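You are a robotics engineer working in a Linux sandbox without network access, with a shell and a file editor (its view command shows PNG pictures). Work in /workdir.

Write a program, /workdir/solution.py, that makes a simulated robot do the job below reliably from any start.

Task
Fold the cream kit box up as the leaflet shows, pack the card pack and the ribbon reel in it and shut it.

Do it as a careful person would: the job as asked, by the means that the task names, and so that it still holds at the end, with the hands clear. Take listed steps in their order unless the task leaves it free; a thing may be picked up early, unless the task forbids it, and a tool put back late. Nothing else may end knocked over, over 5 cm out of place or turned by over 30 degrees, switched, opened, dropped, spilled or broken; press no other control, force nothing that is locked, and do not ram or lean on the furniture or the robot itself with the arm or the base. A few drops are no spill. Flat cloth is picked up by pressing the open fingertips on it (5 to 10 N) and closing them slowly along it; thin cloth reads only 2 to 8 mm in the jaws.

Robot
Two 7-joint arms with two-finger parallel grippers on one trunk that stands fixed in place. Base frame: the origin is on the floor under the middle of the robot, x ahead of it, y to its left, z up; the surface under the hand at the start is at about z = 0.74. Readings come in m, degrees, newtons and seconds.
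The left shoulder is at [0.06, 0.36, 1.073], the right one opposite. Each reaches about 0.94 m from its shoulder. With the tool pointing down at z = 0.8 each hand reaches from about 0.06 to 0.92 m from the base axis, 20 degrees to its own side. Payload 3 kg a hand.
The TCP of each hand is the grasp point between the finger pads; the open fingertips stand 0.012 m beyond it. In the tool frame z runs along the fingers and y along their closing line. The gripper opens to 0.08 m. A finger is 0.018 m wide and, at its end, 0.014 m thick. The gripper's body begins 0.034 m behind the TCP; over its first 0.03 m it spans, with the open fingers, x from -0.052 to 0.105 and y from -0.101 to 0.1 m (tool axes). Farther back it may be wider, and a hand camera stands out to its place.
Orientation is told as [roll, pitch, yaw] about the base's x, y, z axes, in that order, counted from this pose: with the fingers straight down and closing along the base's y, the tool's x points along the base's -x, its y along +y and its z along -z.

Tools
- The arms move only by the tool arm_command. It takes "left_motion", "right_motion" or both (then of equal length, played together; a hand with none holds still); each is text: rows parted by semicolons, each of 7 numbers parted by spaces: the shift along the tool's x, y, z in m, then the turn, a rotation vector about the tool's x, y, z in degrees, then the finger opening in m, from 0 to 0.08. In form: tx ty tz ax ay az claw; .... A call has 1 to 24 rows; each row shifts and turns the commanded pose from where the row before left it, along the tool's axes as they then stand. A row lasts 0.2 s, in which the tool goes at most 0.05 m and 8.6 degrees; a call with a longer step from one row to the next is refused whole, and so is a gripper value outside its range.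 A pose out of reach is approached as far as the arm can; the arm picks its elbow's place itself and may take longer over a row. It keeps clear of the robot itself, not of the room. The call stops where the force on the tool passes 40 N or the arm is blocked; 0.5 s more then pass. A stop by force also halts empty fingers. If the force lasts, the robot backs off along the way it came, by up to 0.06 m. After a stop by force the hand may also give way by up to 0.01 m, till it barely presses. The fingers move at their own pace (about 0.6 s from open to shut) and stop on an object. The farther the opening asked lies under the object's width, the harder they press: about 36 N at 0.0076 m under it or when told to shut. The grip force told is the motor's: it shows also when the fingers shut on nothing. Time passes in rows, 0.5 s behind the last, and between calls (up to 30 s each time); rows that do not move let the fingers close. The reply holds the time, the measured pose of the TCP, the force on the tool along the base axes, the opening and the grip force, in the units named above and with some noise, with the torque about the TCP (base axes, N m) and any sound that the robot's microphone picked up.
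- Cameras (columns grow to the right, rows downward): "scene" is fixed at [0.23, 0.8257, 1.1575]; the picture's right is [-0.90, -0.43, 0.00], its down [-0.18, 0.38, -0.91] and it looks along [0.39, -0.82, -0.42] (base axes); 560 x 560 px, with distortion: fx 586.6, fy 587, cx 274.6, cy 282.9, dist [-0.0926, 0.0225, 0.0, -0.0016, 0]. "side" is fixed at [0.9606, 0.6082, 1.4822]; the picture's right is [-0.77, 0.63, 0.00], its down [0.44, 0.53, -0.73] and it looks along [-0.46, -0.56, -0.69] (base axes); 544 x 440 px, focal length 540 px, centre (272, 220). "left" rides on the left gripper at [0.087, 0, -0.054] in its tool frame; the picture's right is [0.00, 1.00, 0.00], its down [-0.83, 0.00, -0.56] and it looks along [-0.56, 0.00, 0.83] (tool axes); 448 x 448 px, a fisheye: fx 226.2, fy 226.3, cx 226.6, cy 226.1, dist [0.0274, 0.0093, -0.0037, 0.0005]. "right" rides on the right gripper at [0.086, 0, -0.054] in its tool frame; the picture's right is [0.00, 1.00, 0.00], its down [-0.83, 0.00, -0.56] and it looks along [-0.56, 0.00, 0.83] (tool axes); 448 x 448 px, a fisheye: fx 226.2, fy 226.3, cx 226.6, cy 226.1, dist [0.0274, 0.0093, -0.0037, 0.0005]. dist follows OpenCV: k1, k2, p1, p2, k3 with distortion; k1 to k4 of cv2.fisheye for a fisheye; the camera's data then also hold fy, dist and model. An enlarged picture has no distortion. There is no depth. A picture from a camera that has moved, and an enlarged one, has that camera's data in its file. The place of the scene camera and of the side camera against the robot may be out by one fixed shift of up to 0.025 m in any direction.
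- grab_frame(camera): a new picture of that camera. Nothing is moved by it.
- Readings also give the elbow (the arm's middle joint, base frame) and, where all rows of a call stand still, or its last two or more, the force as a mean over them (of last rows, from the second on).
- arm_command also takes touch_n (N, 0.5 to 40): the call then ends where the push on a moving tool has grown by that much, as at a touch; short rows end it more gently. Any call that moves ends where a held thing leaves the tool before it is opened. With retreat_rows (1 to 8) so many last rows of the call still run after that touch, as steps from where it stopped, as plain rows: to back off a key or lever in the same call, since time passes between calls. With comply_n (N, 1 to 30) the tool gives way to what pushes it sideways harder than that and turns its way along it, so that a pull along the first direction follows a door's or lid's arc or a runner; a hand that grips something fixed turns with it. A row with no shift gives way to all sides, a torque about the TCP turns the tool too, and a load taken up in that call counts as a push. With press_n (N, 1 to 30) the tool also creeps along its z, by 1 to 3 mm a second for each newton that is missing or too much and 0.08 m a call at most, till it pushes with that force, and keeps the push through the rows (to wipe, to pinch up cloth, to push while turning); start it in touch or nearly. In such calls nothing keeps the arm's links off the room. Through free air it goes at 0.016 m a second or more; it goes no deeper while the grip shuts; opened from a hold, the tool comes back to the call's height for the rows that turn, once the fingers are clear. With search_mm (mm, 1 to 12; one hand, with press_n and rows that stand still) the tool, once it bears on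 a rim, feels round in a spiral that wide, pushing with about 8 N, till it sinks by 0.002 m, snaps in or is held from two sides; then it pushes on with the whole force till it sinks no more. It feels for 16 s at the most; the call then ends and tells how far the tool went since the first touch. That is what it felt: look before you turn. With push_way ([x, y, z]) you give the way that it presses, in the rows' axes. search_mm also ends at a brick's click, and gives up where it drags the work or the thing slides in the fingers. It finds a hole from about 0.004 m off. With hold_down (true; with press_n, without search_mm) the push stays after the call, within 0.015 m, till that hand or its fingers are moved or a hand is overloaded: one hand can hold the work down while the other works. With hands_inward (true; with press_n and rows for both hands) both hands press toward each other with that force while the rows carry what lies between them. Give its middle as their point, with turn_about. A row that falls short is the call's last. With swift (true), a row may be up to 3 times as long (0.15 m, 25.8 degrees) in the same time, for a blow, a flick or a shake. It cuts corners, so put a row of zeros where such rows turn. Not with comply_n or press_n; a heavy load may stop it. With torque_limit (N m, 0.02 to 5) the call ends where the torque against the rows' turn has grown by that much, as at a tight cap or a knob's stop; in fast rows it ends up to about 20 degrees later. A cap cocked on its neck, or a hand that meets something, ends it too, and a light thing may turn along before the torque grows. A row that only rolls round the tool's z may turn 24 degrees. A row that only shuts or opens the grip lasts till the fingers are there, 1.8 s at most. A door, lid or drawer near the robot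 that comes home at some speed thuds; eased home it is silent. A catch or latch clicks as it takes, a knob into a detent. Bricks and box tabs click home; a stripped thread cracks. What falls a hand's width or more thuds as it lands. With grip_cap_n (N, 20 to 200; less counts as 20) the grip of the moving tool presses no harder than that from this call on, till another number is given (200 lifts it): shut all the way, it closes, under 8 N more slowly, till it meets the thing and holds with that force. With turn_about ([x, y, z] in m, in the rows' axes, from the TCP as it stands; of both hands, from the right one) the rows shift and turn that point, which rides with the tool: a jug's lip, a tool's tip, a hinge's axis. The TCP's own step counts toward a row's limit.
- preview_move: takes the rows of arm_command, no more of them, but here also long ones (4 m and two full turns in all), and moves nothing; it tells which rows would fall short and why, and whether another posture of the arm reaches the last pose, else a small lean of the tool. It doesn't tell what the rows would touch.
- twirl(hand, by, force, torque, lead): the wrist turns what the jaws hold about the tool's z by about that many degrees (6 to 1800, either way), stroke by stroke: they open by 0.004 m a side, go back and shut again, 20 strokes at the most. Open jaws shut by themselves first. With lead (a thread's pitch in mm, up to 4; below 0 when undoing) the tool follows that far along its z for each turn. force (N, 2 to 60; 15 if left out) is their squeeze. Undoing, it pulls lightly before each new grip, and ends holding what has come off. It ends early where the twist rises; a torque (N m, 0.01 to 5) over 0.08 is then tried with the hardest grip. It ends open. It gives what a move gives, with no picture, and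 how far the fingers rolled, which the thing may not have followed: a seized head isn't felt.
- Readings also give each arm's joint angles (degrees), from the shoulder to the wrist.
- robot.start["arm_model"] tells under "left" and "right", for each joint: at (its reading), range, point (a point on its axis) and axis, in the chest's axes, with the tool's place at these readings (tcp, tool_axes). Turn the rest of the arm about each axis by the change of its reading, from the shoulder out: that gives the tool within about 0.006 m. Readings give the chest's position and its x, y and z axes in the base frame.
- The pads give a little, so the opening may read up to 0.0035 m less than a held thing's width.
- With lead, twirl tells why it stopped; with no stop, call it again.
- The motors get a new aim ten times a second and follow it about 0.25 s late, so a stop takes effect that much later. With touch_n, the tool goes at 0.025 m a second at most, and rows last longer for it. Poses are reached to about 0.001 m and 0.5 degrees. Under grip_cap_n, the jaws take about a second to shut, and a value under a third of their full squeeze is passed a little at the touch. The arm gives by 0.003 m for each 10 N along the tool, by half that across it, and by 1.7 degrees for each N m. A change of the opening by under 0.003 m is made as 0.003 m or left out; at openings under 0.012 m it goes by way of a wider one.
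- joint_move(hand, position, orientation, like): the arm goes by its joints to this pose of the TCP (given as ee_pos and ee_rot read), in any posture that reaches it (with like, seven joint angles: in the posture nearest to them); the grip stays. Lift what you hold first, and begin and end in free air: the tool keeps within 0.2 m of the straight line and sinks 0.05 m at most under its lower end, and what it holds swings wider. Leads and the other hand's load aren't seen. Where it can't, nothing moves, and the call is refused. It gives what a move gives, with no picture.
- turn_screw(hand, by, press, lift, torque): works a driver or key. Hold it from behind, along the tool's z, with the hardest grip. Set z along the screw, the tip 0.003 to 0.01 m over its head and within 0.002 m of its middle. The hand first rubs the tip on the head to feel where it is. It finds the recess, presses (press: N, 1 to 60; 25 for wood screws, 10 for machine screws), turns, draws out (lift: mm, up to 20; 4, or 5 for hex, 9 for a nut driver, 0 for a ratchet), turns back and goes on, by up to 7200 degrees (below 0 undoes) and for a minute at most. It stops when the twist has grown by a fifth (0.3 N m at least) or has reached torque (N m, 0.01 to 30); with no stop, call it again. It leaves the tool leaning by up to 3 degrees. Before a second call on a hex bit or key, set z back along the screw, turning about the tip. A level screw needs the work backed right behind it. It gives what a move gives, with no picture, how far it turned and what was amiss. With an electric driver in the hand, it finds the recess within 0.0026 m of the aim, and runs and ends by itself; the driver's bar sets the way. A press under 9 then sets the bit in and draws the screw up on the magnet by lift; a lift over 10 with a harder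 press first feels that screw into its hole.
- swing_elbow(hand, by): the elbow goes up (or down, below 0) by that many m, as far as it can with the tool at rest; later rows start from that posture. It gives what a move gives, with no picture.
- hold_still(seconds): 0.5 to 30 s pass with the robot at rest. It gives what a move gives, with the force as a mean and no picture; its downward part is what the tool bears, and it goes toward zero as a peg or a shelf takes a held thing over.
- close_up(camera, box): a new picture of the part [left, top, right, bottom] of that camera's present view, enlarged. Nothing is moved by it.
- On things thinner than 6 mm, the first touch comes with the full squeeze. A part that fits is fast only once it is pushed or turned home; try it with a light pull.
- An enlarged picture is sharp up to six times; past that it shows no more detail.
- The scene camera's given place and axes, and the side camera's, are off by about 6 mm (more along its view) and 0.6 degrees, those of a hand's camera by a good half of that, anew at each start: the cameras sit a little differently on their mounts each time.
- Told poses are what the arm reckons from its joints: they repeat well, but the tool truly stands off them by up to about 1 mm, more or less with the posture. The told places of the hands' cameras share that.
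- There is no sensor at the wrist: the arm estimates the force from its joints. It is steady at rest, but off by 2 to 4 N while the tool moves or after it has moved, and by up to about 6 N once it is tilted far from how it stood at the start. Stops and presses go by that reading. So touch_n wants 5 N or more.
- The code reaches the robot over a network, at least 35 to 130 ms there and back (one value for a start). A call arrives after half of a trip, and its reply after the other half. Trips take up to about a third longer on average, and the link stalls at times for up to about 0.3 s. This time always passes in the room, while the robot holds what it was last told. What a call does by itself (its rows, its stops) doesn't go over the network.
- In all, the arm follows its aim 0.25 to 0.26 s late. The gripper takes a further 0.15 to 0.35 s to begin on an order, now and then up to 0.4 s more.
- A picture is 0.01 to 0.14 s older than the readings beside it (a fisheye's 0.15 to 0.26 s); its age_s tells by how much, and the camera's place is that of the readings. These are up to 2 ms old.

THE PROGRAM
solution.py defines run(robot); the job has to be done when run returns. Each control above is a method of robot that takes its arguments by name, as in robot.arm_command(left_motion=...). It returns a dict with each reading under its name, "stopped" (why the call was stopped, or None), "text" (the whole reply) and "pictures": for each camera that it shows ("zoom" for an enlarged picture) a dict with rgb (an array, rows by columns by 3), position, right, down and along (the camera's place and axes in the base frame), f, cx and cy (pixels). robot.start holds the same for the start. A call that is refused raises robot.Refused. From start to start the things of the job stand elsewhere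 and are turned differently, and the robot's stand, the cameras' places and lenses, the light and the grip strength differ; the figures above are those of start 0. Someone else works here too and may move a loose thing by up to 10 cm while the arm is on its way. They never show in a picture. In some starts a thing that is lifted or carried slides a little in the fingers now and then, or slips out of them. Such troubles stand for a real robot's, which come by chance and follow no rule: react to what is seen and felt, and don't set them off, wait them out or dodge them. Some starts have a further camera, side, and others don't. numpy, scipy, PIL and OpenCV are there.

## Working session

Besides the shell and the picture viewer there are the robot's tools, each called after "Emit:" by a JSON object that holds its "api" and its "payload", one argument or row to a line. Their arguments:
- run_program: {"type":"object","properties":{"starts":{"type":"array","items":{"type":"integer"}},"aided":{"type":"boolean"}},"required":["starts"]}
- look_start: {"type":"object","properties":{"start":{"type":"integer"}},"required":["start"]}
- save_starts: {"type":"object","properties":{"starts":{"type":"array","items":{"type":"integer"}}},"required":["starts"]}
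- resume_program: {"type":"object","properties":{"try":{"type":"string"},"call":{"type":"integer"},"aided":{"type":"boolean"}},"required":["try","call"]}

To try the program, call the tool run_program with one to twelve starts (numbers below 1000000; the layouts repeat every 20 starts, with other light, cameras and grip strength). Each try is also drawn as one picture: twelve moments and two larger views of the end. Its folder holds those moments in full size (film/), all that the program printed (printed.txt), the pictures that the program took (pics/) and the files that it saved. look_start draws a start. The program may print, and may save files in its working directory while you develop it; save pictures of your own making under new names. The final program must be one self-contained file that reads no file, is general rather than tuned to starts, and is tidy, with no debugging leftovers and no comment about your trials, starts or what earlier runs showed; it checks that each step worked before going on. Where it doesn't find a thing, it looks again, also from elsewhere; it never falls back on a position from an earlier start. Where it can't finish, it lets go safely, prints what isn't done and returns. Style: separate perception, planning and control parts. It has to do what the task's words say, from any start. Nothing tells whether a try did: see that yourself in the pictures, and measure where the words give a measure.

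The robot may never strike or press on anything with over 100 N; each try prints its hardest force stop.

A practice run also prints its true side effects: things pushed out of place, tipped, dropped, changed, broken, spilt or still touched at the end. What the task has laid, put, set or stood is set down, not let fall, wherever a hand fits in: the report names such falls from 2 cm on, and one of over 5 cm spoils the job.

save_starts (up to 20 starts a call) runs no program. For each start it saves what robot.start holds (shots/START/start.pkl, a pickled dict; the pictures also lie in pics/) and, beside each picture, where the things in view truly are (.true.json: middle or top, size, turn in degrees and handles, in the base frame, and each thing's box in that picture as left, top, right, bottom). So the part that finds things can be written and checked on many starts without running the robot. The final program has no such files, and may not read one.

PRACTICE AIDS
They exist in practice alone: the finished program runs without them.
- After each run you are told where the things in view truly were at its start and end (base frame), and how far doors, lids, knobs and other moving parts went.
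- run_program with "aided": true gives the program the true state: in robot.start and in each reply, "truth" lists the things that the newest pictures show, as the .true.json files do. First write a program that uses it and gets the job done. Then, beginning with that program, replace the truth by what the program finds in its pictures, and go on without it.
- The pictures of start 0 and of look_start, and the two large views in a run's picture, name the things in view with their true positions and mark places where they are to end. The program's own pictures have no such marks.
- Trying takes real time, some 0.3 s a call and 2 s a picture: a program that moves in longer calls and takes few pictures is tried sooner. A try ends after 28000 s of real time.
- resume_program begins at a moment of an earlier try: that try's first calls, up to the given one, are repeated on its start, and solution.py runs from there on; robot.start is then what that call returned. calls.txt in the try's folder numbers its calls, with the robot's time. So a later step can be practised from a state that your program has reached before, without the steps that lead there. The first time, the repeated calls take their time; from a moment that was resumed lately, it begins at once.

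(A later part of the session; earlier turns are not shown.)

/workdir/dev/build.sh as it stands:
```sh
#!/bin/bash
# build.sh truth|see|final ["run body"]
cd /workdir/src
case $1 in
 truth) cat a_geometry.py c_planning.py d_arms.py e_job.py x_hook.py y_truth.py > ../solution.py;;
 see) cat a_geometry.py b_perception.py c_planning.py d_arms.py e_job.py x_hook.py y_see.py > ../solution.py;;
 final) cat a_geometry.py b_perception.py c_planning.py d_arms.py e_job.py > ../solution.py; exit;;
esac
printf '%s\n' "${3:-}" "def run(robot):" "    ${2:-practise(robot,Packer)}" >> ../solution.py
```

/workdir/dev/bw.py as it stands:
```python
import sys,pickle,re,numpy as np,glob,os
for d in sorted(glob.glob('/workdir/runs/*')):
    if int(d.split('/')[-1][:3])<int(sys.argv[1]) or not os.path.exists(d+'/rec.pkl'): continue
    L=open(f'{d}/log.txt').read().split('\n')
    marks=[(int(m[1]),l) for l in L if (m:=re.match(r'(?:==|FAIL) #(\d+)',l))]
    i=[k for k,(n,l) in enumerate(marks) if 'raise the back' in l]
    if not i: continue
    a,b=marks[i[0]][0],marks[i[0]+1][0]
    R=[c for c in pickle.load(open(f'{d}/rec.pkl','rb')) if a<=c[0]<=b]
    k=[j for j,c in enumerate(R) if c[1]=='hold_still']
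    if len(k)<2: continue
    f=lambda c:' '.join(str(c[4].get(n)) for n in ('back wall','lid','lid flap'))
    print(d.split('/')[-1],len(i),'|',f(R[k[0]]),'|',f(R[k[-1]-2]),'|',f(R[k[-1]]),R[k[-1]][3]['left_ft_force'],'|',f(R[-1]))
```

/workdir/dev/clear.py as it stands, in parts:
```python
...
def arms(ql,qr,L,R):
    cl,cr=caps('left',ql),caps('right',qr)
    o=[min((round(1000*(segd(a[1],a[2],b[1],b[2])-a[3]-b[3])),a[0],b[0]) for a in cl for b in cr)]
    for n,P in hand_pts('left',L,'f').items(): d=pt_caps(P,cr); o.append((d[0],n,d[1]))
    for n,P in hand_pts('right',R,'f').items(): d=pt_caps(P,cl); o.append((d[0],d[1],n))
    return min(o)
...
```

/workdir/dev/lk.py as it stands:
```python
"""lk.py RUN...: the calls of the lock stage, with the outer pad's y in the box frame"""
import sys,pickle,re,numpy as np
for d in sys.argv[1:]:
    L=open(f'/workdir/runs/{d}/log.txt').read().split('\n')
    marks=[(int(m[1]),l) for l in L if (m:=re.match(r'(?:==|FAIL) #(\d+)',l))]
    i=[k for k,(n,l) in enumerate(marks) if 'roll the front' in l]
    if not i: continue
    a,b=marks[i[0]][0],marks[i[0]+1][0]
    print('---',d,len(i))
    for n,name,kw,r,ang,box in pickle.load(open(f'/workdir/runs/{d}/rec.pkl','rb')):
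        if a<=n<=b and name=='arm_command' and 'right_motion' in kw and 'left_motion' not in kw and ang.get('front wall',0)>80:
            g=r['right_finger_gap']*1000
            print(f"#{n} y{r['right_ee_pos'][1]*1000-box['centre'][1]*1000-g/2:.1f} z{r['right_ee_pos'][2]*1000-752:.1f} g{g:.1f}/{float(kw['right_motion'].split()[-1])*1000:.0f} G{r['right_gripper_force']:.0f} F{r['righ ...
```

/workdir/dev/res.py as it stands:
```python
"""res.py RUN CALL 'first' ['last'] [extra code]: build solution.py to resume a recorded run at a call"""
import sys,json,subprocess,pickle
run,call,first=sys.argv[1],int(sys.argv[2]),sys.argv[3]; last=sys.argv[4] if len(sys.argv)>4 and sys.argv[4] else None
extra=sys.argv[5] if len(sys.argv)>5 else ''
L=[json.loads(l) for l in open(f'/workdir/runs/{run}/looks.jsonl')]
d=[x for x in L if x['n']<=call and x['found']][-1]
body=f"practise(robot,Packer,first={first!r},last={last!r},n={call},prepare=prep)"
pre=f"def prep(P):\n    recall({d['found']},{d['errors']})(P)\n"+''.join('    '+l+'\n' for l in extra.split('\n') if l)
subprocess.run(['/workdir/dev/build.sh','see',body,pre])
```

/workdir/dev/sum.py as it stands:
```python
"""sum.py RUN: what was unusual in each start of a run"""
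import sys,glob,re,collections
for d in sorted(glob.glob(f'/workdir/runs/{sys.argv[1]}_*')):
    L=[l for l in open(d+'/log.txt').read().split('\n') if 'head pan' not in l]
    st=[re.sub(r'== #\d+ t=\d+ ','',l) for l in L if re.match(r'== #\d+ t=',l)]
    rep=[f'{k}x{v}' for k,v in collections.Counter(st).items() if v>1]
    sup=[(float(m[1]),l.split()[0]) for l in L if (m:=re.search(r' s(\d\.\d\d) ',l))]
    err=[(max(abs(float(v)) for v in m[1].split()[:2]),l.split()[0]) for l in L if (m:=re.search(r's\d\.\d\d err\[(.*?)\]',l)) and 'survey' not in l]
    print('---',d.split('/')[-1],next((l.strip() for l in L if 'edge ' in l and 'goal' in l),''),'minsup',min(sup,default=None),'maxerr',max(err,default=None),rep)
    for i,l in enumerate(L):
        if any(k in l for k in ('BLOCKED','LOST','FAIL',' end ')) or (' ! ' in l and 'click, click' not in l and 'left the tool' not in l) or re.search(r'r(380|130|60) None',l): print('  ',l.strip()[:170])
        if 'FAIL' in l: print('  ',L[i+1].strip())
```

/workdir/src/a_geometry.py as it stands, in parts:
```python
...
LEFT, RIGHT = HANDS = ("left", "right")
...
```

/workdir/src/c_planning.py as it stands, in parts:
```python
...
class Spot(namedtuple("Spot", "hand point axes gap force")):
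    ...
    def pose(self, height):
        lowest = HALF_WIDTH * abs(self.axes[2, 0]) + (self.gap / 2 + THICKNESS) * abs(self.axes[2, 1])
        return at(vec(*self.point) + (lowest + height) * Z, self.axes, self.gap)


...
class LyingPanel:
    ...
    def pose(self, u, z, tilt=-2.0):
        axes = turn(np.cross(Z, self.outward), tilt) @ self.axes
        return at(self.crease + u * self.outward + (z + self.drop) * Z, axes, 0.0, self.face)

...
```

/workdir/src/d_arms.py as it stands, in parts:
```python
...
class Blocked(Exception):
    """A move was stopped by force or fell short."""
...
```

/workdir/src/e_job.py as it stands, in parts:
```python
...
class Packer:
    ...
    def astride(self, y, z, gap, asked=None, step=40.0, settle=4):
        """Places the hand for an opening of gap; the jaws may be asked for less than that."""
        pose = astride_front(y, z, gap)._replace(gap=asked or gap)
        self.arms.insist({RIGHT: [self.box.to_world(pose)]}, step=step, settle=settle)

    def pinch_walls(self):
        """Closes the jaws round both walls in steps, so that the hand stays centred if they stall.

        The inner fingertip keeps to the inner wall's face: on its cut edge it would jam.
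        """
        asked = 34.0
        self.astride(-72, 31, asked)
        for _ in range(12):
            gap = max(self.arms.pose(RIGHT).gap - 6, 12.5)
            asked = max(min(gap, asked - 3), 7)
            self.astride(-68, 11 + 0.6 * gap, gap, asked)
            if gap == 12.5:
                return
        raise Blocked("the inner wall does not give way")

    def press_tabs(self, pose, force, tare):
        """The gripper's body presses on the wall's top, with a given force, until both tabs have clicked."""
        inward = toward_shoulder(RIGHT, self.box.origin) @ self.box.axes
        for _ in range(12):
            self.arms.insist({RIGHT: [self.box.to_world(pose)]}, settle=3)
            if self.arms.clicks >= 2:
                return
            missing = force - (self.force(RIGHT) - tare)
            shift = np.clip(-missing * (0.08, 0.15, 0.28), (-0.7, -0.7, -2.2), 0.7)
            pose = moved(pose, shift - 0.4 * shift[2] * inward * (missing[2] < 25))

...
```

Emit:
{"api": "run_program", "payload": {
  "starts": [12,18,9,21,28],
  "aided": true
}}

```text
start 12: the program ran to its end; ended at 1247 s after 612 calls; force stops 0; side effects: none; picture: runs/097_start12/film.png
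truly, at the start (base frame, m): cream kit box middle [0.569, 0.107, 0.741], turned -6.0 degrees; card pack middle [0.606, -0.199, 0.756], turned -84.0 degrees; cream kit box inside top [0.569, 0.109, 0.743], turned -6.0 degrees; ribbon reel middle [0.736, -0.192, 0.756], turned -87.0 degrees; cream kit box back wall middle [0.579, 0.2, 0.741], turned to -0.0 degrees (shut 90.0, open 0.0); cream kit box right back ear middle [0.691, 0.187, 0.741], turned to 0.0 degrees (shut 90.0, open 0.0); cream kit box lid middle [0.589, 0.287, 0.741], turned to -0.0 degrees (shut 90.0, open 0.0); cream kit box right lid wing middle [0.69, 0.279, 0.741], turned to 0.0 degrees (shut 90.0, open 0.0); cream kit box right side middle [0.682, 0.095, 0.741], turned to -0.0 degrees (shut 90.0, open 0.0); goods board middle [0.676, -0.195, 0.744], turned -87.0 degrees; cream kit box left back ear middle [0.467, 0.211, 0.741], turned to 0.0 degrees (shut 90.0, open 0.0); cream kit box left lid wing middle [0.488, 0.301, 0.741], turned to 0.0 degrees (shut 90.0, open 0.0); cream kit box inner wall middle [0.553, -0.045, 0.741], turned to -0.0 degrees (shut 90.0, open 0.0); cream kit box left side middle [0.457, 0.119, 0.741], turned to -0.0 degrees (shut 90.0, open 0.0); cream kit box lid flap middle [0.597, 0.37, 0.741], turned to 0.0 degrees (shut 90.0, open 0.0); cream kit box front wall middle [0.559, 0.014, 0.741], turned to -0.0 degrees (shut 90.0, open 0.0)
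truly, at the end (base frame, m): cream kit box middle [0.493, 0.091, 0.741], turned 0.0 degrees; card pack middle [0.514, 0.095, 0.751], turned 0.0 degrees; cream kit box inside top [0.493, 0.093, 0.743], turned 0.0 degrees; ribbon reel middle [0.448, 0.096, 0.751], turned -86.0 degrees; cream kit box wall top middle [0.493, 0.027, 0.795], turned to 83.0 degrees (shut 90.0, open 0.0); cream kit box lid flap middle [0.493, 0.035, 0.771], turned to 89.6 degrees (shut 90.0, open 0.0); cream kit box front wall middle [0.493, 0.024, 0.768], turned to 89.5 degrees (shut 90.0, open 0.0); cream kit box inner wall middle [0.493, 0.031, 0.769], turned to 96.1 degrees (shut 90.0, open 0.0); cream kit box left front ear middle [0.436, 0.027, 0.768], turned to 89.6 degrees (shut 90.0, open 0.0); cream kit box lid middle [0.493, 0.096, 0.794], turned to 90.6 degrees (shut 90.0, open 0.0); cream kit box right front ear middle [0.551, 0.028, 0.768], turned to 89.6 degrees (shut 90.0, open 0.0); cream kit box left lid wing middle [0.411, 0.093, 0.774], turned to 88.0 degrees (shut 90.0, open 0.0); cream kit box right lid wing middle [0.576, 0.093, 0.774], turned to 88.0 degrees (shut 90.0, open 0.0); cream kit box left side middle [0.406, 0.091, 0.768], turned to 89.3 degrees (shut 90.0, open 0.0); cream kit box right side middle [0.58, 0.091, 0.768], turned to 89.3 degrees (shut 90.0, open 0.0); cream kit box back wall middle [0.493, 0.158, 0.768], turned to 89.9 degrees (shut 90.0, open 0.0)
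truly, parts that move: cream kit box back wall turns from 90 (shut) to 0 (open) degrees: -0 at the start, -1.5 to 90.1 on the way, 89.9 at the end; cream kit box right back ear turns from 90 (shut) to 0 (open) degrees: 0 at the start, -18.4 to 142 on the way, 89.6 at the end; cream kit box lid turns from 90 (shut) to 0 (open) degrees: -0 at the start, -1.5 to 90.6 on the way, 90.6 at the end; cream kit box right lid wing turns from 90 (shut) to 0 (open) degrees: 0 at the start, 0 to 147.1 on the way, 88 at the end; cream kit box right side turns from 90 (shut) to 0 (open) degrees: -0 at the start, -0 to 144.5 on the way, 89.3 at the end; cream kit box left back ear turns from 90 (shut) to 0 (open) degrees: 0 at the start, -21.8 to 146 on the way, 89.6 at the end; cream kit box left lid wing turns from 90 (shut) to 0 (open) degrees: 0 at the start, 0 to 146.1 on the way, 88 at the end; cream kit box inner wall turns from 90 (shut) to 0 (open) degrees: -0 at the start, -0 to 109.3 on the way, 96.1 at the end

start 18: the program ran to its end; ended at 1046 s after 509 calls; force stops 0; side effects: none; picture: runs/097_start18/film.png
truly, at the start (base frame, m): cream kit box middle [0.567, 0.097, 0.741], turned -27.0 degrees; card pack middle [0.659, -0.216, 0.756], turned 98.0 degrees; cream kit box inside top [0.568, 0.099, 0.743], turned -27.0 degrees; ribbon reel middle [0.529, -0.226, 0.756], turned 95.0 degrees; cream kit box back wall middle [0.61, 0.18, 0.741], turned to -0.0 degrees (shut 90.0, open 0.0); cream kit box left back ear middle [0.509, 0.231, 0.741], turned to 0.0 degrees (shut 90.0, open 0.0); cream kit box lid middle [0.65, 0.258, 0.741], turned to -0.0 degrees (shut 90.0, open 0.0); goods board middle [0.589, -0.222, 0.744],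 turned 95.0 degrees; cream kit box left side middle [0.466, 0.149, 0.741], turned to -0.0 degrees (shut 90.0, open 0.0); cream kit box right back ear middle [0.71, 0.127, 0.741], turned to 0.0 degrees (shut 90.0, open 0.0); cream kit box right side middle [0.667, 0.045, 0.741], turned to -0.0 degrees (shut 90.0, open 0.0); cream kit box left lid wing middle [0.561, 0.308, 0.741], turned to 0.0 degrees (shut 90.0, open 0.0); cream kit box right lid wing middle [0.742, 0.214, 0.741], turned to 0.0 degrees (shut 90.0, open 0.0); cream kit box front wall middle [0.524, 0.014, 0.741], turned to -0.0 degrees (shut 90.0, open 0.0); cream kit box left front ear middle [0.424, 0.067, 0.741], turned to -0.0 degrees (shut 90.0, open 0.0); cream kit box wall top middle [0.51, -0.012, 0.741], turned to -0.0 degrees (shut 90.0, open 0.0)
truly, at the end (base frame, m): cream kit box middle [0.497, 0.088, 0.741], turned 0.0 degrees; card pack middle [0.52, 0.097, 0.751], turned -180.0 degrees; cream kit box inside top [0.497, 0.09, 0.743], turned 0.0 degrees; ribbon reel middle [0.454, 0.091, 0.751], turned 95.0 degrees; cream kit box wall top middle [0.497, 0.024, 0.795], turned to 78.6 degrees (shut 90.0, open 0.0); cream kit box front wall middle [0.497, 0.021, 0.768], turned to 89.6 degrees (shut 90.0, open 0.0); cream kit box inner wall middle [0.497, 0.028, 0.77], turned to 100.4 degrees (shut 90.0, open 0.0); cream kit box lid flap middle [0.497, 0.032, 0.77], turned to 88.7 degrees (shut 90.0, open 0.0); cream kit box right front ear middle [0.554, 0.025, 0.768], turned to 89.6 degrees (shut 90.0, open 0.0); cream kit box left front ear middle [0.439, 0.024, 0.768], turned to 89.6 degrees (shut 90.0, open 0.0); cream kit box lid middle [0.497, 0.093, 0.793], turned to 91.4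 degrees (shut 90.0, open 0.0); cream kit box right lid wing middle [0.579, 0.091, 0.774], turned to 88.0 degrees (shut 90.0, open 0.0); cream kit box left lid wing middle [0.414, 0.09, 0.774], turned to 88.8 degrees (shut 90.0, open 0.0); cream kit box right side middle [0.583, 0.088, 0.768], turned to 89.4 degrees (shut 90.0, open 0.0); cream kit box left side middle [0.41, 0.088, 0.768], turned to 89.4 degrees (shut 90.0, open 0.0); cream kit box back wall middle [0.496, 0.155, 0.768], turned to 89.6 degrees (shut 90.0, open 0.0)
truly, parts that move: cream kit box back wall turns from 90 (shut) to 0 (open) degrees: -0 at the start, -3.2 to 90 on the way, 89.6 at the end; cream kit box left back ear turns from 90 (shut) to 0 (open) degrees: 0 at the start, -24.2 to 144.7 on the way, 89.6 at the end; cream kit box lid turns from 90 (shut) to 0 (open) degrees: -0 at the start, -1.5 to 91.4 on the way, 91.4 at the end; cream kit box left side turns from 90 (shut) to 0 (open) degrees: -0 at the start, -0 to 146.6 on the way, 89.4 at the end; cream kit box right back ear turns from 90 (shut) to 0 (open) degrees: 0 at the start, -18.3 to 143.6 on the way, 89.6 at the end; cream kit box right side turns from 90 (shut) to 0 (open) degrees: -0 at the start, -0 to 144.4 on the way, 89.4 at the end; cream kit box left lid wing turns from 90 (shut) to 0 (open) degrees: 0 at the start, -0.1 to 149.2 on the way, 88.8 at the end; cream kit box right lid wing turns from 90 (shut) to 0 (open) degrees: 0 at the start, 0 to 146 on the way, 88 at the end

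start 9: the program ran to its end; ended at 1042 s after 511 calls; force stops 0; side effects: none; picture: runs/097_start9/film.png
truly, at the start (base frame, m): cream kit box middle [0.632, 0.091, 0.741], turned -21.0 degrees; card pack middle [0.678, -0.216, 0.756], turned 104.0 degrees; cream kit box inside top [0.633, 0.093, 0.743], turned -21.0 degrees; ribbon reel middle [0.55, -0.24, 0.756], turned 101.0 degrees; goods board middle [0.609, -0.229, 0.744], turned 101.0 degrees; cream kit box left side middle [0.527, 0.132, 0.741], turned to -0.0 degrees (shut 90.0, open 0.0); cream kit box left front ear middle [0.494, 0.045, 0.741], turned to -0.0 degrees (shut 90.0, open 0.0); cream kit box left back ear middle [0.56, 0.218, 0.741], turned to 0.0 degrees (shut 90.0, open 0.0); cream kit box front wall middle [0.599, 0.004, 0.741], turned to -0.0 degrees (shut 90.0, open 0.0); cream kit box inner wall middle [0.578, -0.051, 0.741], turned to -0.0 degrees (shut 90.0, open 0.0); cream kit box back wall middle [0.666, 0.178, 0.741], turned to -0.0 degrees (shut 90.0, open 0.0); cream kit box wall top middle [0.588, -0.024, 0.741], turned to -0.0 degrees (shut 90.0, open 0.0); cream kit box left lid wing middle [0.603, 0.3, 0.741], turned to 0.0 degrees (shut 90.0, open 0.0); cream kit box lid middle [0.697, 0.261, 0.741], turned to -0.0 degrees (shut 90.0, open 0.0); cream kit box right front ear middle [0.705, -0.036, 0.741], turned to -0.0 degrees (shut 90.0, open 0.0); cream kit box right side middle [0.738, 0.051, 0.741], turned to -0.0 degrees (shut 90.0, open 0.0)
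truly, at the end (base frame, m): cream kit box middle [0.546, 0.089, 0.741], turned 0.0 degrees; card pack middle [0.57, 0.091, 0.751], turned -180.0 degrees; cream kit box inside top [0.546, 0.091, 0.743], turned 0.0 degrees; ribbon reel middle [0.502, 0.089, 0.751], turned 101.0 degrees; cream kit box wall top middle [0.546, 0.026, 0.795], turned to 80.7 degrees (shut 90.0, open 0.0); cream kit box front wall middle [0.546, 0.022, 0.768], turned to 89.5 degrees (shut 90.0, open 0.0); cream kit box inner wall middle [0.546, 0.029, 0.769], turned to 98.4 degrees (shut 90.0, open 0.0); cream kit box lid flap middle [0.546, 0.033, 0.77], turned to 87.4 degrees (shut 90.0, open 0.0); cream kit box left front ear middle [0.489, 0.025, 0.768], turned to 89.6 degrees (shut 90.0, open 0.0); cream kit box right front ear middle [0.604, 0.026, 0.768], turned to 89.6 degrees (shut 90.0, open 0.0); cream kit box lid middle [0.546, 0.095, 0.793], turned to 92.6 degrees (shut 90.0, open 0.0); cream kit box left lid wing middle [0.464, 0.092, 0.774], turned to 89.0 degrees (shut 90.0, open 0.0); cream kit box right lid wing middle [0.629, 0.093, 0.774], turned to 88.0 degrees (shut 90.0, open 0.0); cream kit box left side middle [0.46, 0.089, 0.768], turned to 89.4 degrees (shut 90.0, open 0.0); cream kit box right side middle [0.633, 0.089, 0.768], turned to 89.4 degrees (shut 90.0, open 0.0); cream kit box back wall middle [0.546, 0.156, 0.768], turned to 88.5 degrees (shut 90.0, open 0.0)
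truly, parts that move: cream kit box left side turns from 90 (shut) to 0 (open) degrees: -0 at the start, -0 to 146.5 on the way, 89.4 at the end; cream kit box left front ear turns from 90 (shut) to 0 (open) degrees: -0 at the start, -23.7 to 143.6 on the way, 89.6 at the end; cream kit box left back ear turns from 90 (shut) to 0 (open) degrees: 0 at the start, -23.9 to 145.9 on the way, 89.5 at the end; cream kit box front wall turns from 90 (shut) to 0 (open) degrees: -0 at the start, -0.2 to 90.6 on the way, 89.5 at the end; cream kit box inner wall turns from 90 (shut) to 0 (open) degrees: -0 at the start, -0 to 108.5 on the way, 98.4 at the end; cream kit box back wall turns from 90 (shut) to 0 (open) degrees: -0 at the start, -1.4 to 89.1 on the way, 88.5 at the end; cream kit box wall top turns from 90 (shut) to 0 (open) degrees: -0 at the start, -0 to 98.6 on the way, 80.7 at the end; cream kit box left lid wing turns from 90 (shut) to 0 (open) degrees: 0 at the start, 0 to 149.6 on the way, 89 at the end

start 21: the program ran to its end; ended at 1010 s after 499 calls; force stops 0; side effects: none; picture: runs/097_start21/film.png
truly, at the start (base frame, m): cream kit box middle [0.539, 0.065, 0.741], turned -14.0 degrees; card pack middle [0.54, -0.22, 0.756], turned -98.0 degrees; cream kit box inside top [0.539, 0.067, 0.743], turned -14.0 degrees; ribbon reel middle [0.668, -0.245, 0.756], turned -101.0 degrees; cream kit box back wall middle [0.561, 0.156, 0.741], turned to -0.0 degrees (shut 90.0, open 0.0); cream kit box lid middle [0.582, 0.241, 0.741], turned to -0.0 degrees (shut 90.0, open 0.0); cream kit box right back ear middle [0.671, 0.128, 0.741], turned to 0.0 degrees (shut 90.0, open 0.0); cream kit box right lid wing middle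 [0.682, 0.22, 0.741], turned to 0.0 degrees (shut 90.0, open 0.0); cream kit box left back ear middle [0.451, 0.182, 0.741], turned to 0.0 degrees (shut 90.0, open 0.0); cream kit box left lid wing middle [0.484, 0.269, 0.741], turned to 0.0 degrees (shut 90.0, open 0.0); leaflet middle [0.818, 0.127, 0.873], turned -95.0 degrees; cream kit box lid flap middle [0.602, 0.322, 0.741], turned to 0.0 degrees (shut 90.0, open 0.0); cream kit box right side middle [0.649, 0.038, 0.741], turned to -0.0 degrees (shut 90.0, open 0.0); cream kit box left side middle [0.429, 0.092, 0.741], turned to -0.0 degrees (shut 90.0, open 0.0); goods board middle [0.609, -0.233, 0.744], turned -101.0 degrees; cream kit box front wall middle [0.516, -0.025, 0.741], turned to -0.0 degrees (shut 90.0, open 0.0)
truly, at the end (base frame, m): cream kit box middle [0.494, 0.084, 0.741], turned -1.0 degrees; card pack middle [0.518, 0.088, 0.751], turned -1.0 degrees; cream kit box inside top [0.494, 0.086, 0.743], turned -1.0 degrees; ribbon reel middle [0.451, 0.089, 0.751], turned -102.0 degrees; cream kit box wall top middle [0.492, 0.02, 0.795], turned to 78.7 degrees (shut 90.0, open 0.0); cream kit box lid flap middle [0.493, 0.028, 0.772], turned to 89.7 degrees (shut 90.0, open 0.0); cream kit box front wall middle [0.492, 0.017, 0.768], turned to 89.6 degrees (shut 90.0, open 0.0); cream kit box inner wall middle [0.493, 0.024, 0.77], turned to 100.4 degrees (shut 90.0, open 0.0); cream kit box left front ear middle [0.435, 0.022, 0.768], turned to 89.6 degrees (shut 90.0, open 0.0); cream kit box right front ear middle [0.55, 0.019, 0.768], turned to 89.6 degrees (shut 90.0, open 0.0); cream kit box lid middle [0.494, 0.089, 0.794], turned to 90.5 degrees (shut 90.0, open 0.0); cream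 kit box left lid wing middle [0.411, 0.088, 0.774], turned to 88.0 degrees (shut 90.0, open 0.0); cream kit box right lid wing middle [0.577, 0.084, 0.774], turned to 88.5 degrees (shut 90.0, open 0.0); cream kit box left side middle [0.407, 0.086, 0.768], turned to 89.3 degrees (shut 90.0, open 0.0); cream kit box right side middle [0.581, 0.082, 0.768], turned to 89.3 degrees (shut 90.0, open 0.0); cream kit box back wall middle [0.496, 0.15, 0.768], turned to 90.0 degrees (shut 90.0, open 0.0)
truly, parts that move: cream kit box back wall turns from 90 (shut) to 0 (open) degrees: -0 at the start, -3.1 to 90.1 on the way, 90 at the end; cream kit box lid turns from 90 (shut) to 0 (open) degrees: -0 at the start, -1.1 to 90.5 on the way, 90.5 at the end; cream kit box right back ear turns from 90 (shut) to 0 (open) degrees: 0 at the start, -16.5 to 142.6 on the way, 89.6 at the end; cream kit box right lid wing turns from 90 (shut) to 0 (open) degrees: 0 at the start, 0 to 148.7 on the way, 88.5 at the end; cream kit box left back ear turns from 90 (shut) to 0 (open) degrees: 0 at the start, -24 to 144.7 on the way, 89.6 at the end; cream kit box left lid wing turns from 90 (shut) to 0 (open) degrees: 0 at the start, 0 to 145.9 on the way, 88 at the end; cream kit box lid flap turns from 90 (shut) to 0 (open) degrees: 0 at the start, 0 to 108.3 on the way, 89.7 at the end; cream kit box right side turns from 90 (shut) to 0 (open) degrees: -0 at the start, -0 to 143.7 on the way, 89.3 at the end

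start 28: the program ran to its end; ended at 1025 s after 504 calls; force stops 0; side effects: none; picture: runs/097_start28/film.png
truly, at the start (base frame, m): cream kit box middle [0.398, 0.003, 0.741], turned 12.0 degrees; card pack middle [0.353, -0.31, 0.756], turned -81.0 degrees; cream kit box inside top [0.398, 0.005, 0.743], turned 12.0 degrees; ribbon reel middle [0.482, -0.296, 0.756], turned -84.0 degrees; cream kit box right side middle [0.509, 0.026, 0.741], turned to -0.0 degrees (shut 90.0, open 0.0); cream kit box right back ear middle [0.49, 0.116, 0.741], turned to 0.0 degrees (shut 90.0, open 0.0); cream kit box right front ear middle [0.528, -0.065, 0.741], turned to -0.0 degrees (shut 90.0, open 0.0); leaflet middle [0.75, 0.063, 0.873], turned -86.0 degrees; cream kit box back wall middle [0.379, 0.094, 0.741], turned to -0.0 degrees (shut 90.0, open 0.0); cream kit box right lid wing middle [0.461, 0.204, 0.741], turned to 0.0 degrees (shut 90.0, open 0.0); goods board middle [0.423, -0.302, 0.744], turned -84.0 degrees; cream kit box front wall middle [0.417, -0.088, 0.741], turned to -0.0 degrees (shut 90.0, open 0.0); cream kit box wall top middle [0.423, -0.118, 0.741], turned to -0.0 degrees (shut 90.0, open 0.0); cream kit box lid middle [0.362, 0.18, 0.741], turned to -0.0 degrees (shut 90.0, open 0.0); cream kit box inner wall middle [0.429, -0.147, 0.741], turned to -0.0 degrees (shut 90.0, open 0.0); cream kit box left side middle [0.287, -0.02, 0.741], turned to -0.0 degrees (shut 90.0, open 0.0)
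truly, at the end (base frame, m): cream kit box middle [0.478, 0.087, 0.741], turned 3.0 degrees; card pack middle [0.501, 0.094, 0.751], turned 2.0 degrees; cream kit box inside top [0.478, 0.089, 0.743], turned 3.0 degrees; ribbon reel middle [0.435, 0.089, 0.751], turned -81.0 degrees; cream kit box wall top middle [0.481, 0.024, 0.795], turned to 78.5 degrees (shut 90.0, open 0.0); cream kit box front wall middle [0.481, 0.021, 0.768], turned to 89.6 degrees (shut 90.0, open 0.0); cream kit box inner wall middle [0.481, 0.028, 0.77], turned to 100.6 degrees (shut 90.0, open 0.0); cream kit box lid flap middle [0.481, 0.031, 0.769], turned to 87.6 degrees (shut 90.0, open 0.0); cream kit box left front ear middle [0.424, 0.021, 0.768], turned to 89.6 degrees (shut 90.0, open 0.0); cream kit box right front ear middle [0.539, 0.027, 0.768], turned to 89.6 degrees (shut 90.0, open 0.0); cream kit box lid middle [0.478, 0.093, 0.793], turned to 92.5 degrees (shut 90.0, open 0.0); cream kit box left lid wing middle [0.396, 0.087, 0.773], turned to 88.8 degrees (shut 90.0, open 0.0); cream kit box right lid wing middle [0.561, 0.094, 0.773], turned to 88.4 degrees (shut 90.0, open 0.0); cream kit box left side middle [0.392, 0.083, 0.768], turned to 89.5 degrees (shut 90.0, open 0.0); cream kit box right side middle [0.565, 0.091, 0.768], turned to 89.5 degrees (shut 90.0, open 0.0); cream kit box back wall middle [0.475, 0.154, 0.768], turned to 89.3 degrees (shut 90.0, open 0.0)
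truly, parts that move: cream kit box right side turns from 90 (shut) to 0 (open) degrees: -0 at the start, -0 to 145.6 on the way, 89.5 at the end; cream kit box right back ear turns from 90 (shut) to 0 (open) degrees: 0 at the start, -21.5 to 143.5 on the way, 89.6 at the end; cream kit box right front ear turns from 90 (shut) to 0 (open) degrees: -0 at the start, -21.2 to 144.2 on the way, 89.6 at the end; cream kit box back wall turns from 90 (shut) to 0 (open) degrees: -0 at the start, -2.6 to 89.5 on the way, 89.3 at the end; cream kit box right lid wing turns from 90 (shut) to 0 (open) degrees: 0 at the start, 0 to 148.5 on the way, 88.4 at the end; cream kit box front wall turns from 90 (shut) to 0 (open) degrees: -0 at the start, -0.1 to 90.5 on the way, 89.6 at the end; cream kit box wall top turns from 90 (shut) to 0 (open) degrees: -0 at the start, -0.4 to 80.5 on the way, 78.5 at the end; cream kit box lid turns from 90 (shut) to 0 (open) degrees: -0 at the start, -1.4 to 92.5 on the way, 92.5 at the end
```

```bash
cd /workdir; python dev/sum.py 097; python dev/bw.py 97; grep -v "head pan" runs/097_start12/log.txt | sed -n '/roll the front/,/far wing/p' | cut -c1-160; python dev/lk.py 097_start12 | cut -c1-70 | head -60
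```

```text
--- 097_start12 edge 374.0 goal [485.  90.   0.] minsup (0.53, '#441') maxerr (3.4, '#593') ['roll the front wall in and lock its tabsx3', 'pack the card packx2']
   BLOCKED #250 the inner wall does not give way ['lock_front_wall:1578', 'pinch_walls:1544']
   BLOCKED #287 the inner wall does not give way ['lock_front_wall:1578', 'pinch_walls:1544']
   == #612 end (493.1,91.1,-0.0) FW=90 WT=83 IW=96 BW=90 L=91 F=90 ns=89 nfe=90 nbe=90 nw=88 fs=89 ffe=90 fbe=90 fw=88
--- 097_start18 edge 377.0 goal [485.  90.   0.] minsup (0.55, '#344') maxerr (2.4, '#133') []
   == #509 end (496.6,88.0,0.2) FW=90 WT=79 IW=100 BW=90 L=91 F=89 ns=89 nfe=90 nbe=90 nw=89 fs=89 ffe=90 fbe=90 fw=88
--- 097_start21 edge 326.0 goal [485.  90.   0.] minsup (0.58, '#333') maxerr (3.3, '#371') []
   #451 ribb r380 None None
   == #499 end (493.9,83.9,-1.4) FW=90 WT=79 IW=100 BW=90 L=90 F=90 ns=89 nfe=90 nbe=90 nw=88 fs=89 ffe=90 fbe=90 fw=88
--- 097_start28 edge 227.0 goal [475.  90.   3.] minsup (0.59, '#356') maxerr (1.4, '#316') []
   == #504 end (478.2,87.2,2.7) FW=90 WT=78 IW=101 BW=89 L=92 F=88 ns=90 nfe=90 nbe=90 nw=89 fs=90 ffe=90 fbe=90 fw=88
--- 097_start9 edge 428.0 goal [535.  90.   0.] minsup (0.68, '#71') maxerr (2.4, '#128') []
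   == #511 end (546.1,89.0,-0.0) FW=90 WT=81 IW=98 BW=88 L=93 F=87 ns=89 nfe=90 nbe=90 nw=89 fs=89 ffe=90 fbe=90 fw=88
097_start12 1 | 43.0 5.0 None | 87.7 8.5 55.9 | 87.8 8.1 55.9 [-1.9, 0.7, 1.2] | None 0.6 55.9
097_start18 1 | 42.3 4.2 None | 87.7 8.7 56.1 | 87.8 8.1 56.1 [-1.9, 0.0, 1.0] | None 0.6 56.1
097_start21 1 | 42.4 5.0 None | 87.4 8.6 54.5 | 87.6 8.1 54.5 [0.7, 1.2, -0.4] | None 0.6 54.5
097_start28 1 | 43.6 3.6 None | 88.1 8.5 57.4 | 88.2 8.1 57.4 [0.0, 2.7, 0.7] | None 0.7 57.4
097_start9 1 | 43.7 3.2 None | 89.0 7.9 57.3 | 89.1 7.7 57.3 [-0.9, 0.2, -1.4] | None 0.6 57.3
== #224 t=492 roll the front wall in and lock its tabs
  #234 look (484.7,95.2,0.6)  s0.68 err[-1.8  0.1  0.3]  
BLOCKED #250 the inner wall does not give way ['lock_front_wall:1578', 'pinch_walls:1544']
  #260 PARK (484.5,96.0,0.3) FW=53 WT=38 IW=59 nfe=86 fs=87 ffe=59 s0.85 err[-2.   0.7 -0. ] WT:38/57 IW:59/37 ffe:59/84 
== #260 t=562 roll the front wall in and lock its tabs
   #276 ! stopped in row 5 (right hand): the held thing left the tool; the commanded pose is now the measured one
BLOCKED #287 the inner wall does not give way ['lock_front_wall:1578', 'pinch_walls:1544']
  #301 PARK (484.1,96.1,0.3) IW=66 nfe=88 s0.83 err[-2.4  0.6 -0. ] WT:38/57 IW:66/41 ffe:61/84 
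== #301 t=638 roll the front wall in and lock its tabs
   #361 ! heard: click, click
  #376 PARK (483.3,96.6,0.2) FW=88 WT=96 IW=93 nfe=90 fs=89 ffe=91 s0.82 err[-2.4  0.5 -0.2] WT:96/83 
== #376 t=774 fold the lid's far wing
--- 097_start12 3
#236 y-79.7 z61.4 g44.5/44 G1 F-2,2 89 70 17 
#237 y-77.2 z34.5 g44.5/44 G0 F-1,5 91 98 29 
#238 y-71.0 z33.3 g35.0/34 G1 F-1,4 90 98 34 
#239 y-68.2 z31.4 g30.6/29 G2 F-3,6 90 98 39 
#240 y-68.1 z28.6 g25.5/25 G2 F-2,5 90 98 50 
#241 y-68.0 z27.0 g20.7/20 G4 F-1,8 90 98 59 
#242 y-68.2 z25.9 g20.7/15 G12 F1,11 90 98 60 
#243 y-68.2 z25.9 g20.4/12 G20 F1,11 90 97 61 
#244 y-68.3 z25.9 g20.4/9 G20 F0,11 90 97 61 
#245 y-68.2 z25.9 g20.1/7 G19 F0,12 90 97 62 
#246 y-68.2 z25.9 g20.1/7 G19 F0,11 90 97 62 
#247 y-68.3 z25.9 g20.1/7 G19 F-0,12 90 97 62 
#248 y-68.5 z25.9 g20.1/7 G19 F-0,12 90 97 62 
#249 y-68.7 z25.9 g20.1/7 G19 F-1,12 90 97 62 
#250 y-68.7 z25.9 g20.1/7 G18 F-1,12 89 97 63 
#251 y-81.6 z27.0 g44.9/45 G1 F1,1 88 89 53 
```

```bash
cd /workdir; python - <<'F'
p='src/e_job.py'; s=open(p).read()
old=s[s.index('    def pinch_walls'):s.index('    def press_tabs')]
new='''    def pinch_walls(self):
        """Closes the jaws round both walls in steps, so that the hand stays centred if they stall.

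        The inner fingertip stays above the inner wall's cut edge, on which it would jam. It is down
        before the tabs meet the floor, and then rises a little to help them over it.
        """
        asked = 34.0
        self.astride(-72, 25, asked)
        for _ in range(12):
            gap = max(self.arms.pose(RIGHT).gap - 6, 12.5)
            asked = max(min(gap, asked - 3), 7)
            self.astride(-68, np.interp(asked, (12, 20, 28, 34), (22, 19.5, 20, 25)), gap, asked)
            if gap == 12.5:
                return
        raise Blocked("the inner wall does not give way")

'''
s=s.replace(old,new); open(p,'w').write(s)
F
grep -v "head pan" runs/097_start12/log.txt | sed -n '/pack the card/,/pack the rib/p' | cut -c1-160; python dev/res.py 097_start12 224 'roll the' 'roll the'
```

```text
== #522 t=1069 pack the card pack
  #524 card r380 [ 601.5 -195.6  764. ] yaw6 m0.09 err[-4.5  3.4  0. ] 0 tilt0
  #527 card r130 [ 605.7 -198.7  764. ] yaw6 m0.00 err[-0.3  0.3  0. ] 0 tilt0
  #533 card r60 [518.  -42.6 791.4] yaw93 m0.13 err[ 1.  -0.6 -0.6] 2 tilt0
  #543 PARK (488.4,96.1,1.8)  s0.77 err[-2.   0.7  0.1]  
== #543 t=1108 pack the card pack
  #545 card r380 [505.7  95.7 764. ] yaw93 m0.11 err[-5.3 -5.3  5. ] 2 tilt0
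  #547 card r130 [508.9  96.6 764. ] yaw91 m0.05 err[-2.1 -4.4  5. ] -0 tilt0
  #553 card r60 [508.3 101.  789. ] yaw92 m0.14 err[ 0.3 -0.  -1. ] 2 tilt0
  #562 PARK (488.6,96.4,1.8)  s0.74 err[-2.6  1.1  0. ]  
  #562 card r70 [502.5 104.7 759. ] yaw100 m0.18 err[-9.5  4.7  0. ] 8 tilt0
== #562 t=1138 pack the ribbon reel
```

Emit:
{"api": "resume_program", "payload": {
  "try": "097_start12",
  "call": 224,
  "aided": true
}}

```text
start 12: the program ran to its end; ended at 688 s after 107 calls; force stops 0; side effects: none; picture: runs/098_start12/film.png
truly, at the start (base frame, m): cream kit box middle [0.569, 0.107, 0.741], turned -6.0 degrees; card pack middle [0.606, -0.199, 0.756], turned -84.0 degrees; cream kit box inside top [0.569, 0.109, 0.743], turned -6.0 degrees; ribbon reel middle [0.736, -0.192, 0.756], turned -87.0 degrees; cream kit box back wall middle [0.579, 0.2, 0.741], turned to -0.0 degrees (shut 90.0, open 0.0); cream kit box right back ear middle [0.691, 0.187, 0.741], turned to 0.0 degrees (shut 90.0, open 0.0); cream kit box lid middle [0.589, 0.287, 0.741], turned to -0.0 degrees (shut 90.0, open 0.0); cream kit box right lid wing middle [0.69, 0.279, 0.741], turned to 0.0 degrees (shut 90.0, open 0.0); cream kit box right side middle [0.682, 0.095, 0.741], turned to -0.0 degrees (shut 90.0, open 0.0); goods board middle [0.676, -0.195, 0.744], turned -87.0 degrees; cream kit box left back ear middle [0.467, 0.211, 0.741], turned to 0.0 degrees (shut 90.0, open 0.0); cream kit box left lid wing middle [0.488, 0.301, 0.741], turned to 0.0 degrees (shut 90.0, open 0.0); cream kit box inner wall middle [0.553, -0.045, 0.741], turned to -0.0 degrees (shut 90.0, open 0.0); cream kit box left side middle [0.457, 0.119, 0.741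], turned to -0.0 degrees (shut 90.0, open 0.0); cream kit box lid flap middle [0.597, 0.37, 0.741], turned to 0.0 degrees (shut 90.0, open 0.0); cream kit box front wall middle [0.559, 0.014, 0.741], turned to -0.0 degrees (shut 90.0, open 0.0)
truly, at the end (base frame, m): cream kit box middle [0.486, 0.096, 0.742], turned 0.0 degrees; card pack middle [0.606, -0.199, 0.756], turned -84.0 degrees; cream kit box inside top [0.486, 0.097, 0.743], turned 0.0 degrees; ribbon reel middle [0.736, -0.192, 0.756], turned -87.0 degrees; cream kit box wall top middle [0.486, 0.032, 0.795], turned to 79.9 degrees (shut 90.0, open 0.0); cream kit box front wall middle [0.486, 0.029, 0.768], turned to 89.5 degrees (shut 90.0, open 0.0); cream kit box inner wall middle [0.486, 0.036, 0.77], turned to 99.2 degrees (shut 90.0, open 0.0); cream kit box left front ear middle [0.428, 0.032, 0.769], turned to 89.6 degrees (shut 90.0, open 0.0); cream kit box right front ear middle [0.544, 0.032, 0.769], turned to 89.6 degrees (shut 90.0, open 0.0); cream kit box left side middle [0.399, 0.095, 0.768], turned to 88.7 degrees (shut 90.0, open 0.0); cream kit box right side middle [0.573, 0.096, 0.768], turned to 88.7 degrees (shut 90.0, open 0.0); cream kit box lid flap middle [0.485, 0.36, 0.742], turned to 0.1 degrees (shut 90.0, open 0.0); cream kit box lid middle [0.485, 0.277, 0.741], turned to 0.3 degrees (shut 90.0, open 0.0); cream kit box left back ear middle [0.428, 0.16, 0.769], turned to 86.3 degrees (shut 90.0, open 0.0); cream kit box right back ear middle [0.543, 0.162, 0.769], turned to 83.8 degrees (shut 90.0, open 0.0); cream kit box left lid wing middle [0.383, 0.28, 0.742], turned to 0.3 degrees (shut 90.0, open 0.0)
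truly, parts that move: cream kit box back wall turns from 90 (shut) to 0 (open) degrees: -0 at the start, -2 to 1.3 on the way, -0.5 at the end; cream kit box right back ear turns from 90 (shut) to 0 (open) degrees: 0 at the start, -18.4 to 142 on the way, 83.8 at the end; cream kit box lid turns from 90 (shut) to 0 (open) degrees: -0 at the start, -0.2 to 2 on the way, 0.3 at the end; cream kit box right lid wing turns from 90 (shut) to 0 (open) degrees: 0 at the start, 0 to 0.3 on the way, 0.3 at the end; cream kit box right side turns from 90 (shut) to 0 (open) degrees: -0 at the start, -0 to 144.5 on the way, 88.7 at the end; cream kit box left back ear turns from 90 (shut) to 0 (open) degrees: 0 at the start, -21.8 to 146 on the way, 86.3 at the end; cream kit box left lid wing turns from 90 (shut) to 0 (open) degrees: 0 at the start, 0 to 0.3 on the way, 0.3 at the end; cream kit box inner wall turns from 90 (shut) to 0 (open) degrees: -0 at the start, -0 to 109.4 on the way, 99.2 at the end
```

```bash
cd /workdir; python dev/lk.py 098_start12 | cut -c1-70 | head -40;  python dev/res.py 084_start1 227 'roll the' 'roll the'
```

```text
--- 098_start12 2
#238 y-80.1 z60.1 g44.5/44 G0 F-2,3 90 71 17 
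#239 y-77.6 z33.2 g44.5/44 G0 F-3,5 91 98 32 
#240 y-71.6 z26.2 g35.0/34 G0 F-1,4 90 98 44 
#241 y-68.0 z22.1 g29.6/29 G2 F-1,6 90 98 50 
#242 y-68.1 z19.9 g24.5/24 G1 F-0,4 90 98 58 
#243 y-68.8 z19.9 g22.4/18 G8 F1,1 89 97 63 
#244 y-68.9 z20.8 g22.1/18 G8 F2,2 89 97 63 
#245 y-68.3 z21.7 g21.4/16 G12 F3,1 89 95 66 
#246 y-68.0 z23.1 g20.1/12 G18 F2,0 89 90 72 
#247 y-68.1 z23.2 g20.1/10 G16 F2,0 89 90 73 
#248 y-67.9 z23.4 g19.7/7 G17 F3,-0 89 89 74 
#249 y-68.1 z23.3 g19.4/7 G16 F2,1 89 88 75 
#250 y-68.1 z23.2 g19.4/7 G15 F2,1 89 88 76 
#251 y-68.0 z23.2 g19.0/7 G15 F2,1 89 88 76 
#252 y-68.0 z23.2 g19.0/7 G15 F2,1 89 87 77 
#253 y-68.0 z23.4 g19.0/7 G15 F2,1 89 87 77 
#254 y-81.0 z23.7 g44.5/44 G0 F-2,0 87 81 65 
```

Emit:
{"api": "resume_program", "payload": {
  "try": "084_start1",
  "call": 227,
  "aided": true
}}

```text
start 1: the program ran to its end; ended at 606 s after 59 calls; force stops 0; side effects: none; picture: runs/099_start1/film.png
truly, at the start (base frame, m): cream kit box middle [0.539, 0.065, 0.741], turned -14.0 degrees; card pack middle [0.54, -0.22, 0.756], turned -98.0 degrees; cream kit box inside top [0.539, 0.067, 0.743], turned -14.0 degrees; ribbon reel middle [0.668, -0.245, 0.756], turned -101.0 degrees; cream kit box back wall middle [0.561, 0.156, 0.741], turned to -0.0 degrees (shut 90.0, open 0.0); cream kit box left back ear middle [0.451, 0.182, 0.741], turned to 0.0 degrees (shut 90.0, open 0.0); cream kit box lid middle [0.582, 0.241, 0.741], turned to -0.0 degrees (shut 90.0, open 0.0); cream kit box left side middle [0.429, 0.092, 0.741], turned to -0.0 degrees (shut 90.0, open 0.0); cream kit box left lid wing middle [0.484, 0.269, 0.741], turned to 0.0 degrees (shut 90.0, open 0.0); cream kit box right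 back ear middle [0.671, 0.128, 0.741], turned to 0.0 degrees (shut 90.0, open 0.0); cream kit box right side middle [0.649, 0.038, 0.741], turned to -0.0 degrees (shut 90.0, open 0.0); cream kit box right lid wing middle [0.682, 0.22, 0.741], turned to 0.0 degrees (shut 90.0, open 0.0); goods board middle [0.609, -0.233, 0.744], turned -101.0 degrees; cream kit box front wall middle [0.516, -0.025, 0.741], turned to -0.0 degrees (shut 90.0, open 0.0); cream kit box lid flap middle [0.602, 0.322, 0.741], turned to 0.0 degrees (shut 90.0, open 0.0); leaflet middle [0.818, 0.127, 0.873], turned -95.0 degrees
truly, at the end (base frame, m): cream kit box middle [0.484, 0.091, 0.742], turned -1.0 degrees; card pack middle [0.54, -0.22, 0.756], turned -98.0 degrees; cream kit box inside top [0.484, 0.093, 0.743], turned -1.0 degrees; ribbon reel middle [0.668, -0.245, 0.756], turned -101.0 degrees; cream kit box wall top middle [0.483, 0.028, 0.795], turned to 78.8 degrees (shut 90.0, open 0.0); cream kit box front wall middle [0.483, 0.025, 0.768], turned to 89.6 degrees (shut 90.0, open 0.0); cream kit box inner wall middle [0.483, 0.032, 0.77], turned to 100.3 degrees (shut 90.0, open 0.0); cream kit box left front ear middle [0.425, 0.029, 0.769], turned to 89.6 degrees (shut 90.0, open 0.0); cream kit box right front ear middle [0.54, 0.027, 0.769], turned to 89.6 degrees (shut 90.0, open 0.0); cream kit box left side middle [0.397, 0.093, 0.768], turned to 88.8 degrees (shut 90.0, open 0.0); cream kit box right side middle [0.571, 0.089, 0.768], turned to 88.8 degrees (shut 90.0, open 0.0); cream kit box lid flap middle [0.489, 0.356, 0.742], turned to 0.1 degrees (shut 90.0, open 0.0); cream kit box lid middle [0.488, 0.273, 0.741], turned to 0.1 degrees (shut 90.0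, open 0.0); cream kit box left back ear middle [0.428, 0.158, 0.769], turned to 86.3 degrees (shut 90.0, open 0.0); cream kit box right back ear middle [0.543, 0.156, 0.769], turned to 84.0 degrees (shut 90.0, open 0.0); cream kit box right lid wing middle [0.589, 0.273, 0.742], turned to 0.3 degrees (shut 90.0, open 0.0)
truly, parts that move: cream kit box back wall turns from 90 (shut) to 0 (open) degrees: -0 at the start, -2.7 to 0.1 on the way, -0.1 at the end; cream kit box left back ear turns from 90 (shut) to 0 (open) degrees: 0 at the start, 0 to 86.4 on the way, 86.3 at the end; cream kit box lid turns from 90 (shut) to 0 (open) degrees: -0 at the start, -0.2 to 2.3 on the way, 0.1 at the end; cream kit box left side turns from 90 (shut) to 0 (open) degrees: -0 at the start, -0 to 88.8 on the way, 88.8 at the end; cream kit box left lid wing turns from 90 (shut) to 0 (open) degrees: 0 at the start, 0 to 0.3 on the way, 0.3 at the end; cream kit box right back ear turns from 90 (shut) to 0 (open) degrees: 0 at the start, 0 to 84 on the way, 84 at the end; cream kit box right side turns from 90 (shut) to 0 (open) degrees: -0 at the start, -0 to 88.8 on the way, 88.8 at the end; cream kit box right lid wing turns from 90 (shut) to 0 (open) degrees: 0 at the start, 0 to 0.3 on the way, 0.3 at the end
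```

```bash
cd /workdir; python dev/lk.py 099_start1 | cut -c1-70 | head -40
```

```text
--- 099_start1 1
#241 y-78.6 z61.9 g43.7/44 G0 F-2,3 90 18 74 
#242 y-76.1 z33.4 g44.1/44 G0 F1,4 89 14 120 
#243 y-70.3 z26.4 g34.4/34 G1 F1,4 90 15 129 
#244 y-66.8 z22.4 g28.9/28 G2 F3,1 90 22 127 
#245 y-66.8 z22.3 g28.8/28 G3 F1,5 90 22 128 
#246 y-66.5 z21.4 g23.8/23 G7 F0,5 90 29 126 
#247 y-66.8 z20.7 g18.8/18 G5 F2,4 90 39 124 
#248 y-66.7 z21.6 g13.9/13 G2 F2,1 90 50 121 
#249 y-66.5 z21.7 g13.2/13 G4 F0,0 90 51 121 
#250 y-66.5 z22.0 g13.4/13 G2 F2,0 90 52 120 
#251 y-66.5 z22.1 g13.4/13 G2 F2,0 90 51 120 
#252 y-66.5 z21.9 g9.9/10 G10 F-2,1 90 56 121 
#253 y-66.6 z19.1 g9.0/7 G10 F4,3 90 59 120 
#255 y-66.6 z19.0 g9.0/7 G11 F3,10 90 60 119 
#256 y-66.7 z18.9 g9.0/7 G11 F4,13 90 60 119 
#257 y-66.6 z14.8 g9.0/7 G11 F5,9 90 60 119 
#258 y-66.6 z14.7 g9.0/7 G11 F5,13 90 61 119 
#259 y-66.5 z13.5 g9.1/7 G12 F2,15 90 61 119 
#260 y-66.5 z13.4 g9.1/7 G12 F5,17 90 61 119 
#261 y-66.5 z13.3 g9.1/7 G11 F4,23 90 62 118 
#262 y-66.7 z13.1 g9.1/7 G12 F4,25 90 62 117 
#263 y-66.8 z12.9 g9.1/7 G12 F3,27 90 64 116 
#264 y-66.8 z12.8 g9.1/7 G11 F3,26 90 65 115 
#265 y-66.8 z12.7 g9.2/7 G12 F2,28 90 67 113 
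#266 y-66.8 z12.6 g9.2/7 G12 F1,29 90 68 112 
#267 y-68.9 z17.5 g12.6/12 G2 F3,-2 90 62 117 
#268 y-70.1 z15.3 g13.0/12 G2 F5,-1 90 61 118 
#269 y-70.5 z13.4 g13.0/12 G3 F5,0 90 61 118 
#270 y-70.4 z13.1 g13.0/12 G2 F6,4 90 61 118 
#271 y-70.2 z12.9 g12.8/12 G2 F4,8 90 62 117 
#272 y-70.1 z12.9 g12.6/12 G2 F6,12 90 64 115 
#273 y-70.4 z12.6 g12.8/12 G2 F8,15 90 68 112 
#274 y-70.4 z12.0 g12.6/12 G1 F8,19 90 74 106 
#275 y-70.3 z11.2 g12.6/12 G1 F9,21 90 80 100 click, click
#276 y-69.3 z17.7 g12.8/14 G2 F4,-1 90 80 100 
#277 y-102.8 z17.9 g79.6/80 G0 F-0,-0 90 79 100 
#278 y-79.0 z17.9 g79.6/80 G0 F1,0 90 79 100 
#279 y-79.1 z103.1 g79.6/80 G0 F2,0 90 79 100 
```

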